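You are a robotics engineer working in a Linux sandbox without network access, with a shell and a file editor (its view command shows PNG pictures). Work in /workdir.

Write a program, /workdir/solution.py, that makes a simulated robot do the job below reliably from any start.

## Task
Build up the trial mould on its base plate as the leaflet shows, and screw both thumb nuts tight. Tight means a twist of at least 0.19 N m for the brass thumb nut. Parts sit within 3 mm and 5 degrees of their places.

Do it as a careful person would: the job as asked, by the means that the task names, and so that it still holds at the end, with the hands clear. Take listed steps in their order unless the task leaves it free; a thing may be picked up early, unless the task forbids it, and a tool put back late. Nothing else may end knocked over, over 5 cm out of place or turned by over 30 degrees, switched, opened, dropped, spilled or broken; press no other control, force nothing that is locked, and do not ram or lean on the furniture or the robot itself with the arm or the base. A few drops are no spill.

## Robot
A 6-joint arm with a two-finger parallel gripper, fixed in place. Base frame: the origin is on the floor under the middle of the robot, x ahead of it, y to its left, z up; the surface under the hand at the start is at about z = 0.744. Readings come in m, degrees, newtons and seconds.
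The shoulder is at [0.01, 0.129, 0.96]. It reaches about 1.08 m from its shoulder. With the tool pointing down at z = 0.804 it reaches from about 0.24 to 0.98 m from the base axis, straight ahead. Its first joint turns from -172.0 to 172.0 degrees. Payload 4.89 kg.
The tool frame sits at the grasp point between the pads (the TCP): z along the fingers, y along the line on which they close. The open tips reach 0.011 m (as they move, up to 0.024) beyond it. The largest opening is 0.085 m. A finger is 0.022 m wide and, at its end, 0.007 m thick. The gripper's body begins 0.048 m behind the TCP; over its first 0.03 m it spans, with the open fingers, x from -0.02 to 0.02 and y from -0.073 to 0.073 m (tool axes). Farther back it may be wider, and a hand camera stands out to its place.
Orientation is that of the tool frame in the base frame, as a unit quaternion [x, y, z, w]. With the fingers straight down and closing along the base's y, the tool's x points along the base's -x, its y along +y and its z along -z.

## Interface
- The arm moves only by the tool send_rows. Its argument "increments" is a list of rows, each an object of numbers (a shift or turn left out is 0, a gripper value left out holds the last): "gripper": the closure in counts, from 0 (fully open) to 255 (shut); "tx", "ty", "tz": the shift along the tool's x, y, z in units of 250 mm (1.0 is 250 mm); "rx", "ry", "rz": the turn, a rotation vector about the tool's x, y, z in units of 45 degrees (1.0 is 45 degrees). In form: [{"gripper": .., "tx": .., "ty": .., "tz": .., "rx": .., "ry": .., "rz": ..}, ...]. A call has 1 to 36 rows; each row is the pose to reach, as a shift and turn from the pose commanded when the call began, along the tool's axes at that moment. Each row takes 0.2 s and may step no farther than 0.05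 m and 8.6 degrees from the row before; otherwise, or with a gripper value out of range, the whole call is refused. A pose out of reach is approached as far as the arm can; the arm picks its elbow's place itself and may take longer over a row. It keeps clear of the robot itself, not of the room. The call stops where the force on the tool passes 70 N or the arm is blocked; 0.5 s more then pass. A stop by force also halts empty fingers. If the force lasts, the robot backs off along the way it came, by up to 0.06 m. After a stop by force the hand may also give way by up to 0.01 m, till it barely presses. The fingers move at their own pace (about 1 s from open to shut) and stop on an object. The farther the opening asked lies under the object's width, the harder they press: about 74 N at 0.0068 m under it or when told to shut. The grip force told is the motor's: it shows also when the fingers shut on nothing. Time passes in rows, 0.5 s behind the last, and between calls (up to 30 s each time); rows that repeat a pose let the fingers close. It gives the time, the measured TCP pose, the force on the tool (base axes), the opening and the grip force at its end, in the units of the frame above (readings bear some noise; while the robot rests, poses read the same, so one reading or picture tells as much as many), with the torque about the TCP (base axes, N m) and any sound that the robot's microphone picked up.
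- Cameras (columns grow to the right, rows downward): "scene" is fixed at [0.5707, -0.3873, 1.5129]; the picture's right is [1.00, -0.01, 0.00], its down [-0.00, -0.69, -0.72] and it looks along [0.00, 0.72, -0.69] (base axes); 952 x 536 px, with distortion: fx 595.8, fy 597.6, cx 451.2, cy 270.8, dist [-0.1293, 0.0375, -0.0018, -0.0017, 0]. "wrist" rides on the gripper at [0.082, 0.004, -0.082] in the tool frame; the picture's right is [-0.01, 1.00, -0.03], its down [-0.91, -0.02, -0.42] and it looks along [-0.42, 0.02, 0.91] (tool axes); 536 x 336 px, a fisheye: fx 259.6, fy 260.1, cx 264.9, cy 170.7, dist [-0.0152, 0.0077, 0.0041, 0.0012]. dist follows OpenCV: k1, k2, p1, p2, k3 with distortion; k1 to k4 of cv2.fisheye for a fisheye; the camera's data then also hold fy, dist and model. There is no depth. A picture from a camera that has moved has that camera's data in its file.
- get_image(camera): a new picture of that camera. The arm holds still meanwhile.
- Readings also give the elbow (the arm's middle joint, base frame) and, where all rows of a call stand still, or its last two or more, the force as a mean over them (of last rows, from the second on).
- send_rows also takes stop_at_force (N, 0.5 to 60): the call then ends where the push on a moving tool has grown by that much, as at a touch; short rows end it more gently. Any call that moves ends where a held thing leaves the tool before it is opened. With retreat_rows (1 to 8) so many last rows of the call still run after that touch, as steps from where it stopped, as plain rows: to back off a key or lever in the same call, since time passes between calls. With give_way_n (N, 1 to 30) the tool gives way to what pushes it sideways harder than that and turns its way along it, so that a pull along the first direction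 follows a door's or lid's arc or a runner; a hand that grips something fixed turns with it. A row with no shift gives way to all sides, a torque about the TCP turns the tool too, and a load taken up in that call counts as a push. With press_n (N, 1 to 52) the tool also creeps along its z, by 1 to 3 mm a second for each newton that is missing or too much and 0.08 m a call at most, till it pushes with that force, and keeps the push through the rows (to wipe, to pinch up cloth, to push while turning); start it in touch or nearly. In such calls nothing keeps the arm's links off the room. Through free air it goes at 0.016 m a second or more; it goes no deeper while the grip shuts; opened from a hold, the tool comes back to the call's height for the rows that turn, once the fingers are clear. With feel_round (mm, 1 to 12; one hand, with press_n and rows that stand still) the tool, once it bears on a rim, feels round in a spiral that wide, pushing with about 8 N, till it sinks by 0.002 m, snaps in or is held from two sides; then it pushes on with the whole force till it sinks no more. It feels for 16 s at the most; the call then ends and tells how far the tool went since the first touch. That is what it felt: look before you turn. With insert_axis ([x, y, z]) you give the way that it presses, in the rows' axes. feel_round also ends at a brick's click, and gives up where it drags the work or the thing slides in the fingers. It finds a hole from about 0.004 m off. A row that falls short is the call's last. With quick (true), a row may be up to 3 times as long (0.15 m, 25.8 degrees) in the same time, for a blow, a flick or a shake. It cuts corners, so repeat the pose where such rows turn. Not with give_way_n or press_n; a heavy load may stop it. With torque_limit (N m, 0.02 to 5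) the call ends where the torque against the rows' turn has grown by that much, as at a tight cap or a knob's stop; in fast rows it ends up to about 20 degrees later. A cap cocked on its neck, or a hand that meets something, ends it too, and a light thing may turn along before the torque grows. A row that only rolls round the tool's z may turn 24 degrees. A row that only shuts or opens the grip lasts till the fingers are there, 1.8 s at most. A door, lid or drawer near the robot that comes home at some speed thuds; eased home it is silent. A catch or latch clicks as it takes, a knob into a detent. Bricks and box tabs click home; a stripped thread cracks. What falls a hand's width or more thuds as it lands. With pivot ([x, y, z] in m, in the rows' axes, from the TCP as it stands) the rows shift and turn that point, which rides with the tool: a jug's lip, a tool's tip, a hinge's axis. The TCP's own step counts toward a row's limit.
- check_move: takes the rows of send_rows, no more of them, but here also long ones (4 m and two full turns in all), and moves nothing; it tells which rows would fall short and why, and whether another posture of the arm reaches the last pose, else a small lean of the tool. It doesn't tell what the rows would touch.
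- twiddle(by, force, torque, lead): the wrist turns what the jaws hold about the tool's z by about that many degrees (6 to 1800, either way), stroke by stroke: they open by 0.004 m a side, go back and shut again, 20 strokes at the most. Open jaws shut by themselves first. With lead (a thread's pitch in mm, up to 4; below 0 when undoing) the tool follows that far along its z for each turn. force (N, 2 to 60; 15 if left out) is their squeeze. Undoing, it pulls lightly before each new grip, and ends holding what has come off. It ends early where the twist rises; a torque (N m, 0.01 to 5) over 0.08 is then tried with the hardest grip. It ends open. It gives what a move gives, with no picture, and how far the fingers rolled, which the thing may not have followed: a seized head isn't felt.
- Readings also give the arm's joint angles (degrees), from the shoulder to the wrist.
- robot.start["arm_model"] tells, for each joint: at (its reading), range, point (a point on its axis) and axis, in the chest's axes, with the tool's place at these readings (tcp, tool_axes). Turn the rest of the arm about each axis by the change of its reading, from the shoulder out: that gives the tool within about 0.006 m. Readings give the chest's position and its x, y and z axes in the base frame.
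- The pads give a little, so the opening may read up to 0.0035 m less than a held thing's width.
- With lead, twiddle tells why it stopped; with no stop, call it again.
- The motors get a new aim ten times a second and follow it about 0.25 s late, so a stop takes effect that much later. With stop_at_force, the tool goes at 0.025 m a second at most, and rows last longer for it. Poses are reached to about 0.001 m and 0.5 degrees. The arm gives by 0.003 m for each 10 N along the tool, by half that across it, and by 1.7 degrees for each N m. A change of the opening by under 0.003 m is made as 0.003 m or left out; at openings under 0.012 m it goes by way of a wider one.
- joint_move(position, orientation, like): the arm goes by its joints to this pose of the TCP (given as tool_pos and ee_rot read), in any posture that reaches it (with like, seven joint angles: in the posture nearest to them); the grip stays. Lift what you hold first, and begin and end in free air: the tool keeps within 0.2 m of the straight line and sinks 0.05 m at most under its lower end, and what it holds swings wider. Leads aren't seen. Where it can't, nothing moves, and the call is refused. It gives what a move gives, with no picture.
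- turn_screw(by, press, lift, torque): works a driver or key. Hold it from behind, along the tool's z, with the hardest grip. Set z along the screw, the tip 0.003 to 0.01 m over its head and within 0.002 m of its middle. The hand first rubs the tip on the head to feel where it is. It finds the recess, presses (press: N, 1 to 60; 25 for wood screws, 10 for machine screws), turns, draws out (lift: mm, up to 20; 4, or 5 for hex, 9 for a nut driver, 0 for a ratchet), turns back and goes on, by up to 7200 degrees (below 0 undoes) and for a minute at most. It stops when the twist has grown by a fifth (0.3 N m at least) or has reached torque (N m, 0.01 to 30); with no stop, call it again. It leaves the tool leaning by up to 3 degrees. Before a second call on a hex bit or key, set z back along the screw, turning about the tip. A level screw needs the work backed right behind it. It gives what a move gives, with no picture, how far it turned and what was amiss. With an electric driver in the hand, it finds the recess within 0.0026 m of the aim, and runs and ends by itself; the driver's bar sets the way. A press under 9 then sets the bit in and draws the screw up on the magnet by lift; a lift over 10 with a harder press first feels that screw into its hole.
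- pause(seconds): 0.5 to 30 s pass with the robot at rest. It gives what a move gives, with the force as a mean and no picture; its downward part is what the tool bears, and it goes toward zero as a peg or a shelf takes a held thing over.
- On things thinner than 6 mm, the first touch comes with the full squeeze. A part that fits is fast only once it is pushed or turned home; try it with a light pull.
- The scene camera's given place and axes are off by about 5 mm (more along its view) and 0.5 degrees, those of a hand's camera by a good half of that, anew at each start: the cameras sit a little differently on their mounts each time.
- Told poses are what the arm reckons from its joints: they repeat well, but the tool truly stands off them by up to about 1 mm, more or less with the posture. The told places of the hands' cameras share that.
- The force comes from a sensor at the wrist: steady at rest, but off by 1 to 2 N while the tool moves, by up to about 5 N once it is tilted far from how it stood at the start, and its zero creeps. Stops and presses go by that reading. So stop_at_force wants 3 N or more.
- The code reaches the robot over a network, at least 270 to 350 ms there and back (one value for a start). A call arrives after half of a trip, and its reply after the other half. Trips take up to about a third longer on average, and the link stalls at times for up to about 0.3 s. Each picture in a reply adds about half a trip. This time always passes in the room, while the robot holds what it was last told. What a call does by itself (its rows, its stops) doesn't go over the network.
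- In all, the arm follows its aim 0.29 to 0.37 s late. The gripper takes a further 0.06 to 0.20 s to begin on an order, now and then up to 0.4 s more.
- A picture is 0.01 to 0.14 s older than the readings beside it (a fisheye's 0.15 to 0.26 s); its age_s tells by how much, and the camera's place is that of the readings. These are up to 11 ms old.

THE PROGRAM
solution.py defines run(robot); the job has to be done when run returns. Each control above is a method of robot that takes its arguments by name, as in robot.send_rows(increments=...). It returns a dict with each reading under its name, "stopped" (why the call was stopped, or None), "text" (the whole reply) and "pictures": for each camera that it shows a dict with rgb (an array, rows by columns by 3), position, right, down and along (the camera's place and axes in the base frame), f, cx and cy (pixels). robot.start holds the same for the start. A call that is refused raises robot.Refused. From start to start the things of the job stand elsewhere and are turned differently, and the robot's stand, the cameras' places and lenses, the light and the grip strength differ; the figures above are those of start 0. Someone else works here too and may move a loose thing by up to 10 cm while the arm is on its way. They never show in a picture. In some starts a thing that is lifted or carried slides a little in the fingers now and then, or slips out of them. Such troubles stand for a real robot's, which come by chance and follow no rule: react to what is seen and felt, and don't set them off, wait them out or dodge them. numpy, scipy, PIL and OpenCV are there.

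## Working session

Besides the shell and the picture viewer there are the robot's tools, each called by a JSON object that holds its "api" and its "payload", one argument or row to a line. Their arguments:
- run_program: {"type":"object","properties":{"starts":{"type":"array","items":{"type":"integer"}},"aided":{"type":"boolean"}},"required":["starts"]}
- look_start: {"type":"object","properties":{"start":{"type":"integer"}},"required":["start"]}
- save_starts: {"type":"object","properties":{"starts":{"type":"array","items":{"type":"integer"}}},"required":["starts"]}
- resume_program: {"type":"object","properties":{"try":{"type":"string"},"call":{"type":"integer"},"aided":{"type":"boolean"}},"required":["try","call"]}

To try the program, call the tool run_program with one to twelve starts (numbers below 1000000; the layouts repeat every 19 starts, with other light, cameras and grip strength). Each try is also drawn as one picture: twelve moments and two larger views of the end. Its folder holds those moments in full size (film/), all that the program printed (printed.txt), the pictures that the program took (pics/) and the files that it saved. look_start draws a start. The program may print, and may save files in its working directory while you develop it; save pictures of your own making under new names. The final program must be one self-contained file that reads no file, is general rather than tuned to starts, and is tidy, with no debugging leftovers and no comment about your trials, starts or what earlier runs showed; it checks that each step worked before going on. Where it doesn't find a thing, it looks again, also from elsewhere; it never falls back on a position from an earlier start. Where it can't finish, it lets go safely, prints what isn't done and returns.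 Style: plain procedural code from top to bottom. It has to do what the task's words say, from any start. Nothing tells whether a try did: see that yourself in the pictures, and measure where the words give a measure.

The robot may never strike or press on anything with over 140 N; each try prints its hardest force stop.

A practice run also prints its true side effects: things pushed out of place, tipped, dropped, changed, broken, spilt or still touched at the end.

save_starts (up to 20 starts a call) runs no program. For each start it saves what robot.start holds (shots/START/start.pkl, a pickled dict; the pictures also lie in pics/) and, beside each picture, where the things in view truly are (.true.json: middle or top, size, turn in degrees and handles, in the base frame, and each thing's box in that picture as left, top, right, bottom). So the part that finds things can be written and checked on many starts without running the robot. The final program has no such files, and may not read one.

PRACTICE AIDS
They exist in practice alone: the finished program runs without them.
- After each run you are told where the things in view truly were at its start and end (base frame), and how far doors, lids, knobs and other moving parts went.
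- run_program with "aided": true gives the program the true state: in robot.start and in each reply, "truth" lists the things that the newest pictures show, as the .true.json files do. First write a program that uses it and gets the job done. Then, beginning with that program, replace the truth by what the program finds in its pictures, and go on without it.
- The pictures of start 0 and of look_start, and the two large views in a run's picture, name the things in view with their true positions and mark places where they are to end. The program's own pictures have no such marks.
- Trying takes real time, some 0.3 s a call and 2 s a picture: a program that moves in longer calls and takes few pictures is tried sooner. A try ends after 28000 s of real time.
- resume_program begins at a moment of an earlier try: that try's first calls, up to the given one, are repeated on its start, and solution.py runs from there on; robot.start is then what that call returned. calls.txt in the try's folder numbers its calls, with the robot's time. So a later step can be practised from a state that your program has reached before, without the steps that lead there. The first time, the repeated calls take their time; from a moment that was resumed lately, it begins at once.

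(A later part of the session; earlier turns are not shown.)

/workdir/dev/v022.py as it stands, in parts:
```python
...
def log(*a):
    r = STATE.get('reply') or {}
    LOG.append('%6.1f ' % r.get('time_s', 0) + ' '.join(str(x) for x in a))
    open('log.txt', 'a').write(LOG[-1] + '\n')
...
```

```bash
cd /workdir && dev/S 024 | grep -v "look over" | cut -c1-100
```

```text
Tue Jan  5 11:46:36 2027
== 024_start0 layout 0  160.2 state 0_0
 160 PHASE 0 thumb nut up 1.00
 160 pick thumb nut [-10 -36 0] cost 505 
 179 set down [-71 -93 -3] [-120 54 0] up 0
 225 stray thumb nut 0.70 67/30 tilt 91 [-72 -101 -4]
 251 stray thumb nut 0.63 53/20 tilt 91 [-71 -100 -4]
 251 PHASE 0 thumb nut up 0.00
 251 pick thumb nut [-119 0 0] cost 127 STRAY [1 0 0] open 40
 270 set down [-69 -100 0] [-120 55 0] up -1
 304 stray thumb nut 0.74 89/58 tilt 179 [-68 -107 -8]
 329 stray thumb nut 0.63 67/33 tilt 180 [-67 -107 -8]
 329 PHASE 0 thumb nut up -1.00
 329 PHASE 1 thumb nut up -1.00
 329 pick thumb nut [-14 -36 0] cost 513 STRAY [1 -1 0] open 40
 350 set down [-67 -108 -3] [-120 54 0] up -0
 391 stray thumb nut 0.70 68/31 tilt 92 [-69 -101 -4]
 417 stray thumb nut 0.58 52/17 tilt 90 [-69 -100 -4]
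 417 PHASE 1 thumb nut up 0.01
 417 pick thumb nut [-119 0 0] cost 106 STRAY [0 -1 0] open 40
 435 set down [-69 -100 -16] [-120 55 0] up 1
 469 stray thumb nut 0.89 99/22 tilt 1 [-68 -106 -8]
 469 PHASE 1 thumb nut up 1.00
 469 PHASE 0 stop collar up 1.00
 469 pick stop collar [-150 -22 0] cost 132 
 491 sight stop collar [-0 -0 -0] agree 0.06
 517 stray stop collar 0.89 80/-0 tilt 179 [102 -85 -11]
 517 PHASE 0 stop collar up 1.00
 517 pick stop collar [143 -22 0] cost 225 
 538 set down [131 100 -5] [120 51 0] up 0
 577 stray stop collar 0.65 53/39 tilt 91 [120 99 -6]
 602 stray stop collar 0.72 68/0 tilt 91 [120 100 -6]
 602 PHASE 0 stop collar up 0.00
 602 PHASE 1 stop collar up 0.00
 602 pick stop collar [-59 -15 0] cost 119 STRAY [1 -1 0] open 34
 625 set down [97 101 -15] [120 56 0] up 1
 663 stray stop collar 0.88 103/-0 tilt 1 [95 101 -11]
 663 PHASE 1 stop collar up 1.00
 663 PHASE 0 core insert up 1.00
 663 pick core insert [73 -36 0] cost 114 
 686 set down [344 -62 2] [-60 54 0] up 0
 728 stray core insert 0.74 100/0 tilt 90 [354 -64 1]
 728 PHASE 0 core insert up 0.00
 728 PHASE 1 core insert up 0.00
 728 pick core insert [120 -36 -0] cost 107 STRAY [0 1 0] open 59
 751 set down [369 -50 -15] [-60 54 0] up 1
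 791 stray core insert 0.92 150/0 tilt 180 [369 -50 -6]
 791 PHASE 1 core insert up 1.00
 791 PHASE 0 ejector plate up 1.00
 791 pick ejector plate [-37 -36 0] cost 494 
 818 set down [-202 1 50] [-90 54 0] up 0
 828 DROPPED ejector plate [367 579 81] 25.5
 849 stray ejector plate 0.86 242/161 tilt 0 [-265 -7 -11]
 849 PHASE 0 ejector plate up 1.00
 849 pick ejector plate [137 -36 0] cost 494 
 869 set down [-250 -0 49] [180 54 0] up 0
 883 DROPPED ejector plate [382 574 86] 24.8
 905 stray ejector plate 0.86 242/156 tilt 0 [-208 40 -11]
 905 PHASE 0 ejector plate up 1.00
 905 pick ejector plate [-7 -36 0] cost 492 
 926 set down [-260 -6 49] [-30 54 0] up 0
 970 stray ejector plate 0.66 107/63 tilt 90 [-254 -4 48]
 970 PHASE 0 ejector plate up -0.00
 970 pick ejector plate [-29 -36 0] cost 122 STRAY [0 1 0] open 66
1001 set down [-465 -107 -4] [-30 54 0] up -1
1038 stray ejector plate 0.91 167/89 tilt 180 [-464 -107 -11]
1038 PHASE 0 ejector plate up -1.00
1038 PHASE 1 ejector plate up -1.00
1038 pick ejector plate [-30 -36 0] cost 493 STRAY [0 -1 0] open 66
1067 set down [-459 -109 49] [-60 54 0] up -0
1107 stray ejector plate 0.76 138/88 tilt 90 [-465 -108 48]
1107 PHASE 1 ejector plate up 0.00
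1107 pick ejector plate [-60 -36 -0] cost 123 STRAY [0 -1 0] open 66
1140 set down [-465 -107 -16] [-90 54 0] up 1
1177 stray ejector plate 0.86 250/167 tilt 0 [-465 -108 -11]
1177 PHASE 1 ejector plate up 1.00
== 024_start1 layout 1  143.7 state 0_0
 143 PHASE 0 thumb nut up 1.00
 143 pick thumb nut [-80 -36 0] cost 507 
 168 set down [221 -22 -3] [-90 54 0] up 0
 213 stray thumb nut 0.65 54/38 tilt 90 [230 -25 -4]
 240 stray thumb nut 0.57 45/22 tilt 90 [230 -25 -4]
 240 PHASE 0 thumb nut up 0.01
 240 pick thumb nut [-91 0 0] cost 127 STRAY [1 0 0] open 39
 261 set down [241 -41 0] [-90 56 0] up -1
 296 stray thumb nut 0.78 79/61 tilt 179 [246 -46 -8]
 321 stray thumb nut 0.64 57/40 tilt 179 [246 -46 -9]
 321 PHASE 0 thumb nut up -1.00
 321 PHASE 1 thumb nut up -1.00
 321 pick thumb nut [-41 -36 0] cost 515 STRAY [-1 1 0] open 39
 344 set down [246 -47 -3] [-90 54 0] up -0
 386 stray thumb nut 0.66 52/52 tilt 74 [237 -42 -4]
 412 stray thumb nut 0.65 54/30 tilt 90 [239 -45 -4]
 412 PHASE 1 thumb nut up 0.01
 412 pick thumb nut [-89 -15 0] cost 103 STRAY [-0 -1 0] open 39
 433 set down [241 -41 -15] [-90 57 0] up 1
 468 stray thumb nut 0.89 94/30 tilt 1 [243 -44 -8]
 468 PHASE 1 thumb nut up 1.00
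 468 PHASE 0 stop collar up 1.00
 468 pick stop collar [-50 -36 0] cost 129 
 489 sight stop collar [0 -0 -0] agree 0.02
 515 stray stop collar 0.85 89/-1 tilt 178 [346 -190 -12]
 515 PHASE 0 stop collar up 1.00
 515 pick stop collar [-76 -36 0] cost 129 
 540 set down [282 -107 -6] [-120 54 0] up 0
 580 stray stop collar 0.72 65/0 tilt 92 [281 -115 -7]
 606 stray stop collar 0.74 65/0 tilt 91 [281 -115 -7]
 606 PHASE 0 stop collar up 0.00
 606 PHASE 1 stop collar up 0.00
 606 pick stop collar [-118 -15 0] cost 120 STRAY [0 1 0] open 34
 625 set down [283 -112 -6] [-120 56 0] up -1
 660 stray stop collar 0.90 107/0 tilt 1 [284 -113 -12]
 660 PHASE 1 stop collar up 1.00
 660 PHASE 0 core insert up 1.00
 660 pick core insert [77 -36 0] cost 94 
 681 set down [378 -86 1] [120 54 0] up 0
 720 stray core insert 0.75 101/0 tilt 91 [368 -84 0]
 720 PHASE 0 core insert up 0.00
 720 PHASE 1 core insert up 0.00
 720 pick core insert [-60 -36 -0] cost 106 STRAY [0 -1 0] open 58
 744 set down [368 -83 5] [-90 54 0] up -1
 780 stray core insert 0.89 145/0 tilt 180 [368 -83 -6]
 780 PHASE 1 core insert up 1.00
 780 PHASE 0 ejector plate up 1.00
 780 pick ejector plate [-17 -36 0] cost 493 
 808 set down [-331 -42 49] [-60 54 0] up 0
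 853 stray ejector plate 0.68 119/75 tilt 90 [-324 -44 48]
 853 PHASE 0 ejector plate up -0.00
 853 pick ejector plate [-60 -36 0] cost 123 STRAY [0 1 0] open 64
 886 set down [-382 -72 -3] [-90 54 0] up -1
 923 stray ejector plate 0.86 144/73 tilt 180 [-380 -73 -10]
 923 PHASE 0 ejector plate up -1.00
 923 PHASE 1 ejector plate up -1.00
 923 pick ejector plate [90 -36 0] cost 493 STRAY [0 1 0] open 64
 946 set down [-373 -85 49] [120 54 0] up -0
 988 stray ejector plate 0.70 115/88 tilt 90 [-367 -87 48]
 988 PHASE 1 ejector plate up 0.00
 988 pick ejector plate [120 -36 0] cost 124 STRAY [0 -1 0] open 64
1018 set down [-382 -72 -15] [150 54 0] up 1
1055 stray ejector plate 0.81 204/126 tilt 0 [-381 -73 -10]
1055 PHASE 1 ejector plate up 1.00
== 024_start3 layout 3  146.6 state 0_0
 146 PHASE 0 thumb nut up 1.00
 146 pick thumb nut [0 -36 0] cost 502 
 167 set down [-17 -112 -3] [150 54 0] up 0
 219 stray thumb nut 0.59 50/44 tilt 92 [-24 -112 -5]
 245 stray thumb nut 0.57 48/31 tilt 91 [-24 -112 -4]
 245 PHASE 0 thumb nut up 0.00
 245 pick thumb nut [151 -15 0] cost 125 STRAY [-1 1 0] open 41
 260 sight thumb nut [-0 -0 -1] agree 0.40
 266 set down [-39 -100 0] [180 58 0] up -1
 301 stray thumb nut 0.68 75/50 tilt 179 [-41 -102 -9]
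 327 stray thumb nut 0.58 58/29 tilt 180 [-41 -102 -9]
 327 PHASE 0 thumb nut up -1.00
 327 PHASE 1 thumb nut up -1.00
 327 pick thumb nut [-14 -36 0] cost 509 STRAY [0 1 0] open 41
 352 set down [-33 -116 -3] [150 54 0] up -0
 396 stray thumb nut 0.62 52/19 tilt 92 [-24 -117 -5]
 421 stray thumb nut 0.54 43/14 tilt 90 [-23 -117 -4]
 421 PHASE 1 thumb nut up -0.00
 421 pick thumb nut [151 -15 0] cost 102 STRAY [1 -1 0] open 41
 441 set down [-39 -100 -16] [180 58 0] up 1
 475 stray thumb nut 0.82 85/9 tilt 0 [-41 -102 -9]
 475 PHASE 1 thumb nut up 1.00
 475 PHASE 0 stop collar up 1.00
 475 pick stop collar [120 -22 0] cost 154 
 499 set down [-194 -3 -6] [180 51 0] up 0
 541 stray stop collar 0.78 72/-0 tilt 92 [-201 -7 -8]
 567 stray stop collar 0.69 56/0 tilt 90 [-201 -7 -7]
 567 PHASE 0 stop collar up 0.00
 567 PHASE 1 stop collar up 0.00
 567 pick stop collar [-1 -15 0] cost 119 STRAY [0 -1 0] open 35
 590 set down [-213 35 -5] [-30 56 0] up -1
 627 stray stop collar 0.81 91/-0 tilt 1 [-214 36 -12]
 627 PHASE 1 stop collar up 1.00
 627 PHASE 0 core insert up 1.00
 627 pick core insert [171 -36 0] cost 95 
 650 set down [281 -126 2] [90 54 0] up 0
 691 stray core insert 0.71 100/0 tilt 90 [272 -118 1]
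 691 PHASE 0 core insert up 0.00
 691 PHASE 1 core insert up 0.00
 691 pick core insert [-90 -36 0] cost 103 STRAY [0 1 0] open 62
 714 set down [273 -118 6] [-120 54 0] up -1
 749 stray core insert 0.85 134/0 tilt 180 [272 -117 -6]
 749 PHASE 1 core insert up 1.00
 749 PHASE 0 ejector plate up 1.00
 749 pick ejector plate [-19 -36 0] cost 501 
 773 set down [291 -3 52] [-60 54 0] up 0
 820 stray ejector plate 0.63 100/55 tilt 90 [296 -5 50]
 820 PHASE 0 ejector plate up 0.00
 820 pick ejector plate [-60 -36 -0] cost 121 STRAY [0 1 0] open 68
 854 set down [477 129 -3] [-120 54 0] up -1
 892 stray ejector plate 0.78 120/54 tilt 180 [477 129 -11]
 892 PHASE 0 ejector plate up -1.00
 892 PHASE 1 ejector plate up -1.00
 892 pick ejector plate [60 -36 0] cost 501 STRAY [0 -1 0] open 68
 915 set down [480 -121 52] [90 54 0] up -0
 956 stray ejector plate 0.56 82/45 tilt 90 [484 -126 50]
 956 PHASE 1 ejector plate up -0.00
 956 pick ejector plate [91 -36 -0] cost 123 STRAY [0 -1 0] open 68
 989 set down [478 101 -16] [-120 54 0] up 1
1031 stray ejector plate 0.76 204/135 tilt 0 [478 101 -11]
1031 PHASE 1 ejector plate up 1.00
```

```bash
cd /workdir; cat > dev/stats.py <<'E'
import glob,collections,re,sys,numpy as np
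np.set_printoptions(precision=2,suppress=True,linewidth=200)
A=collections.defaultdict(list)
for f in sorted(glob.glob('/workdir/runs/%s_*/log.txt'%sys.argv[1])):
    h=[]
    for l in open(f):
        t=l[7:].strip()
        if t.startswith('pick'): k=t[5:].split(' [')[0]; st='standing' in t; n=0
        if t.startswith('held'):
            h.append(float(t.split()[1]))
            if len(h)==2: A['held',k].append(max(h)); h=[]
        if t.startswith('sight') and st and float(t.split()[-1])>=0: A['sight',t[6:].split(' [')[0]].append(float(t.split()[-1]))
        if t.startswith('survey'): A['survey',''].append(float(t.split()[1]))
        if t.startswith('felt'): n+=1
        if t.startswith('state') and 'k' in dir(): A['felt',k].append(-n); n=0
for k in sorted(A): print(*k,len(A[k]),np.sort(A[k])[:7],np.median(A[k]))
E
python3 dev/stats.py '02[23]'; python3 -c "import pyflakes" ; python3 -c "import black"; python3 -c "import pycodestyle"; cat src/*.py | grep -v '#D$' | awk 'length>120' | wc -l
```

```text
felt core insert 38 [0 0 0 0 0 0 0] 0.0
felt core plate 20 [-1 -1 -1 -1 -1 -1 -1] 0.0
felt ejector pin 116 [-2 -1  0  0  0  0  0] 0.0
felt ejector plate 21 [0 0 0 0 0 0 0] 0.0
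felt leader pin 54 [0 0 0 0 0 0 0] 0.0
felt retainer plate 28 [0 0 0 0 0 0 0] 0.0
felt return spring 46 [0 0 0 0 0 0 0] 0.0
felt riser block 68 [-1 -1 -1 -1 -1 -1 -1] 0.0
felt stop collar 43 [0 0 0 0 0 0 0] 0.0
felt thumb nut 40 [0 0 0 0 0 0 0] 0.0
held core insert 30 [0.71 0.78 0.78 0.79 0.79 0.8  0.8 ] 0.82
held core plate 15 [0.62 0.66 0.7  0.73 0.73 0.74 0.74] 0.75
held ejector pin 69 [0.48 0.51 0.52 0.52 0.53 0.53 0.54] 0.6
held ejector plate 16 [0.69 0.69 0.73 0.74 0.74 0.74 0.75] 0.765
held leader pin 30 [0.41 0.46 0.46 0.47 0.48 0.49 0.49] 0.515
held retainer plate 16 [0.65 0.69 0.7  0.7  0.72 0.73 0.73] 0.735
held return spring 32 [0.66 0.67 0.71 0.73 0.76 0.78 0.78] 0.81
held riser block 31 [0.77 0.78 0.79 0.79 0.81 0.82 0.82] 0.86
held stop collar 32 [0.54 0.59 0.75 0.78 0.79 0.81 0.81] 0.845
held thumb nut 30 [0.68 0.72 0.72 0.77 0.77 0.78 0.78] 0.79
sight core insert 75 [0.69 0.71 0.74 0.77 0.77 0.77 0.77] 0.87
sight core plate 38 [0.68 0.68 0.72 0.74 0.75 0.75 0.75] 0.835
sight ejector pin 154 [0.53 0.54 0.57 0.57 0.57 0.58 0.59] 0.71
sight ejector plate 42 [0.62 0.63 0.63 0.65 0.65 0.66 0.66] 0.735
sight leader pin 69 [0.51 0.54 0.55 0.56 0.56 0.56 0.57] 0.63
sight rack 128 [0.65 0.71 0.72 0.72 0.73 0.74 0.75] 0.87
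sight retainer plate 54 [0.62 0.68 0.71 0.72 0.72 0.73 0.74] 0.8
sight return spring 82 [0.58 0.58 0.58 0.59 0.62 0.63 0.65] 0.75
sight riser block 78 [0.64 0.64 0.69 0.7  0.71 0.73 0.73] 0.82
sight stop collar 80 [0.07 0.6  0.63 0.7  0.71 0.73 0.74] 0.85
sight thumb nut 78 [0.61 0.66 0.68 0.69 0.7  0.7  0.7 ] 0.82
survey  16 [0.67 0.69 0.69 0.7  0.72 0.72 0.73] 0.73
58Traceback (most recent call last):
  File "<string>", line 1, in <module>
    import pyflakes
ModuleNotFoundError: No module named 'pyflakes'
Traceback (most recent call last):
  File "<string>", line 1, in <module>
    import black
ModuleNotFoundError: No module named 'black'
Traceback (most recent call last):
  File "<string>", line 1, in <module>
    import pycodestyle
ModuleNotFoundError: No module named 'pycodestyle'
```

```bash
cd /workdir && for f in src/*.py; do awk -v f=${f:4:1} 'length>120 && !/#D$/ {print f":"NR":"$0}' $f; done
```

```text
a:36:                      "holes": [(x, y, z, 4.2) for x, y in POSTS for z in (0, 12)] + [(x, y, 12, 6.9) for x, y in PIN_SEATS]},
a:43:    "riser block": {"boxes": [(0, 0, 11.9, 28.9, 0, 59)], "holes": [(0, y, z, 4.3) for y in (-16, 16) for z in (0, 59)]},
a:47:    "core insert": {"boxes": [(0, 0, 16.9, 22, 0, 20.7)], "holes": [(0, y, z, 4.4) for y in (-12, 12) for z in (0, 20.7)]},
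a:48:    "thumb nut": {"cones": [(0, 0, 12.4, 12.4, 7, 15.5), (0, 0, 7.3, 7.3, 0, 7)], "holes": [(0, 0, z, 4.05) for z in (0, 15.5)]},
b:198:        shape = dict(shape, cones=shape["cones"] - shape["flank"] * (1 - pose[2, 2] ** 2) * np.array([0, 0, 1, 1, 0, 0]))
d:101:    return float(np.interp(opening, [0, 8.5, 11.3, 18.2, 25.3, 35.0, 55.2, 75.2, 85], [255, 229, 220, 200, 180, 150, 90, 30, 0]))
e:68:        values = solve(errors, np.concatenate([m["weights"] * m["strength"] for m in matches]), values, spread, 0.4 * reach)
e:120:    for turn, pitch, lean in ((160, 20, 0), (110, 0, 15), (55, 25, 0), (0, -20, 0), (0, 10, 20), (-55, 0, -20), (-130, 20, 0)):
e:137:    """(spot, two pictures) for each thing that the arm has to reach over, with the bench behind it to show its height."""
e:139:    arm_ways = np.concatenate([np.linspace(shoulder, part["pose"][:3, 3], 30) for part in STATE["loose"]] or [[shoulder]])
f:15:    return ([((x, y, (low + high) / 2), (a, b, (high - low) / 2), False) for x, y, a, b, low, high in shape.get("boxes", [])]
f:43:    return (pitch * ndimage.distance_transform_edt(~mask) if mask.any() else np.full(mask.shape, 500)).astype(np.float32)
f:47:    """Which points over a foot may belong to the thing: no view shows the bench through them, and not all show the kit."""
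f:64:        weight = (sample(clear_of_fingers(view), pixels) > 0.99) * (way[..., 2] / norm(way, axis=2)) ** 6 * (1 - kit / 2)
f:100:    points = [block_points(middle, half, 8 if half[0] < 15 else 14) for middle, half, _ in blocks_of(finger_shape(opening, 0))]
f:103:        points += [apply(held["pose"], block_points(middle, half, 14)) for middle, half, _ in blocks_of(shape_of(held["kind"]))]
f:118:    bodies = [(apply(pose, middle), pose[:3, :3], half, rounded) for shape, pose in things for middle, half, rounded in blocks_of(shape)]
f:175:        room = np.min([gaps_to(solids, points), from_map("clutter", points) - 90, from_map("edge", points) - 90], axis=0)
g:41:    pixels, mask = project(view, STATE["map"]["corner"] + MAP_PITCH * cells), np.zeros(view["rgb"].shape[:2], np.float32)
g:47:    """For each pixel the distance to the known part that it shows, and how much it differs from that part or the bench."""
g:56:            np.minimum.at(layer, tuple(np.rint(pixels[shown, ::-1]).astype(int).T), np.float32(norm(points[shown], axis=1)))
g:72:    _, _, pixels, normals = (np.concatenate(column) for column in zip(*(visible_outline(view, *thing, things) for thing in things)))
g:89:        shown = sample(clear_of_fingers(view), pixels) * (norm(points - camera_pose(view)[:3, 3], axis=2) < sample(depth, pixels))
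g:98:    """Likely places for the part's middle, and a function that tells how well poses fill the volume and rest on something."""
g:99:    grid = np.stack([plane_grid(centre, half, HULL_PITCH, STATE["bench"] + z) for z in np.arange(-1, 56) * HULL_PITCH], 2)
g:129:    strokes = np.array([rng.choice(np.stack([points, points + tangents], 1) - middle, 36, p=weights / weights.sum()).reshape(-1, 3)
g:145:            total = total + edges.take(np.ravel_multi_index((way, cells[..., 1], cells[..., 0]), edges.shape, mode="clip")).mean(1)
g:154:    square = Rotation.from_euler("ZYX", np.column_stack([rng.uniform(0, 360, count), 90 * rng.integers(0, 4, (count, 2))]), True)
g:179:    heights = {"boxes": [0, 0, 0, 0, 1, 1], "cones": [0, 0, 0, 0, 1, 1], "holes": [0, 0, 1, 0], "pockets": [0, 0, 1, 0, 0]}
g:181:    pose, agreed = fit_pose(views, lowered, guess @ middle, [4, 4, 4, 20, 20, 0 if is_round(kind) else 20], reaches, others, guess[:3, :3])
g:186:    """The pose, tipped onto the side that it very nearly lies on, and set on the bench if it very nearly touches that."""
g:201:    parts = [(other, pose) for other, pose in known_parts() if other == "base" or norm(pose[:2, 3] - centre[:2]) < half + 250]
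g:203:    (places, by_volume), by_edges = volume_merit(views, kind, centre, half, parts, rng), edge_merit(views, kind, things, rng)
g:212:        merit = max(0, sum(by(apply(pose, middle_of(kind))[None], pose[None, :3, :3])[0] for by in (by_volume, by_edges)))
h:110:            score, pose = find_stray(views, kind, spot, 170, [pose for pose in guesses if norm(pose[:3, 3] - spot) < 170])
h:123:        if not part["lost"] and norm(spot_of(part) - spot) < 150 + reach_of(part["kind"]) and all(part is not other for other in but):
h:140:        if kind in (("core insert", "leader pin") if retained else ("ejector pin",)) and norm(place[:3, 3] - spot) < 200:
h:178:    """Looks all over the bench for a lost part of that kind, and then more closely at the mould and at whatever may be it."""
i:14:    """(line in the part's frame, width, whether it can be fitted when held so) for the ways that the pads can hold it."""
i:36:    """How to set down a part that is held so, as upright as can be: a cost, and the tool's and the part's poses over the origin."""
i:49:                cost = (TURN_OVER_COST * (1 - (abs(up[2]) if kind in EITHER_WAY_UP else up[2])) + 0.3 * np.hypot(pitch, lean)
i:64:    """(cost, spot, tool pose, how far its closing line is tipped off the part's) for grasps across one line of the part."""
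i:75:    face = middle + block_points(0, half * (np.eye(3)[2] if is_round(kind) and not line[2] else 1 - np.abs(line)) + 0.01, 2.5)
i:78:    shares = (0,) if plain else (0, 0.5, -0.5) if is_round(kind) and is_upright(pose) else (0, 0.3, -0.3, 0.6, -0.6, 0.85, -0.85)
i:79:    for pitch, share, lift, tipped in product(pitches, shares, (0,) if stands(part) else (0, 1.5, 5), (0, 12) if abs(slope) > 20.5 else (0,)):
i:92:        skews = (0,) if plain or abs(pose[2, :3] @ line) > 0.14 or is_round(kind) and abs(pose[2, 2]) > 0.85 else (0, 14, -14, 27, -27)
i:99:                yield {"cost": cost + skew ** 2 / 5, "pose": frame(spot, rot("z", skew)) @ shifted(tool, -spot), "line": line,
i:156:    room = np.min([gaps_to(solids, spots + rot("z", turn) @ [size / 2, 0, 5]) for turn in range(0, 360, 45)], axis=0) - size / 2
i:158:    costs = (norm(spots - STATE["pose"][:3, 3], axis=1) / 20 + np.maximum(45 - room, 0) + np.maximum(200 - spare, 0) / 20
j:72:        hindered += arm_posture(frame(middle, DOWN))["spare"] / 4 - arm_posture(frame(middle + 45 * axes[:, 0], DOWN))["spare"] / 4
j:81:                choices.append((hindered + abs(aside) + abs(pitch) + 150 * tried, start, shifted(start, 45 * axes[:, 0])))
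j:83:        if (reachable(start) and reachable(end) and from_map("edge", [end[:3, 3]])[0] > 60 and crowding(start, hand, solids) < 250
j:104:    """Picks up the part that is easiest to take; None if none can be taken, else whether it is held so that it can be fitted."""
k:27:    slides = [fit_pose([view], shape, shifted(tool @ held["pose"], [0, 0, -sunk]), [0.05, 0.3, 1, 0, 0.05, 0.1], (3, 2, 2), axes=axes)
k:47:        return (1e4 * (not reachable(shifted(pose, [0, 0, 100]))) + 3 * looks_outward + abs(arm_posture(pose)["roll"]) / 100
z:7:        if (kind == part["kind"] and off[2, 2] > 0.995 and norm(off[:2, 3]) < 3 and -4 < off[2, 3] < (13 if kind == "thumb nut" else SEATED)
z:16:    others = [other for other in STATE["loose"] if not other["lost"] and other["kind"] != "rack" and all(other is not part for part in parts)]
z:17:    return sorted((other for other in others if gap_between(other, things) < 50), key=lambda other: gap_between(other, things))
```

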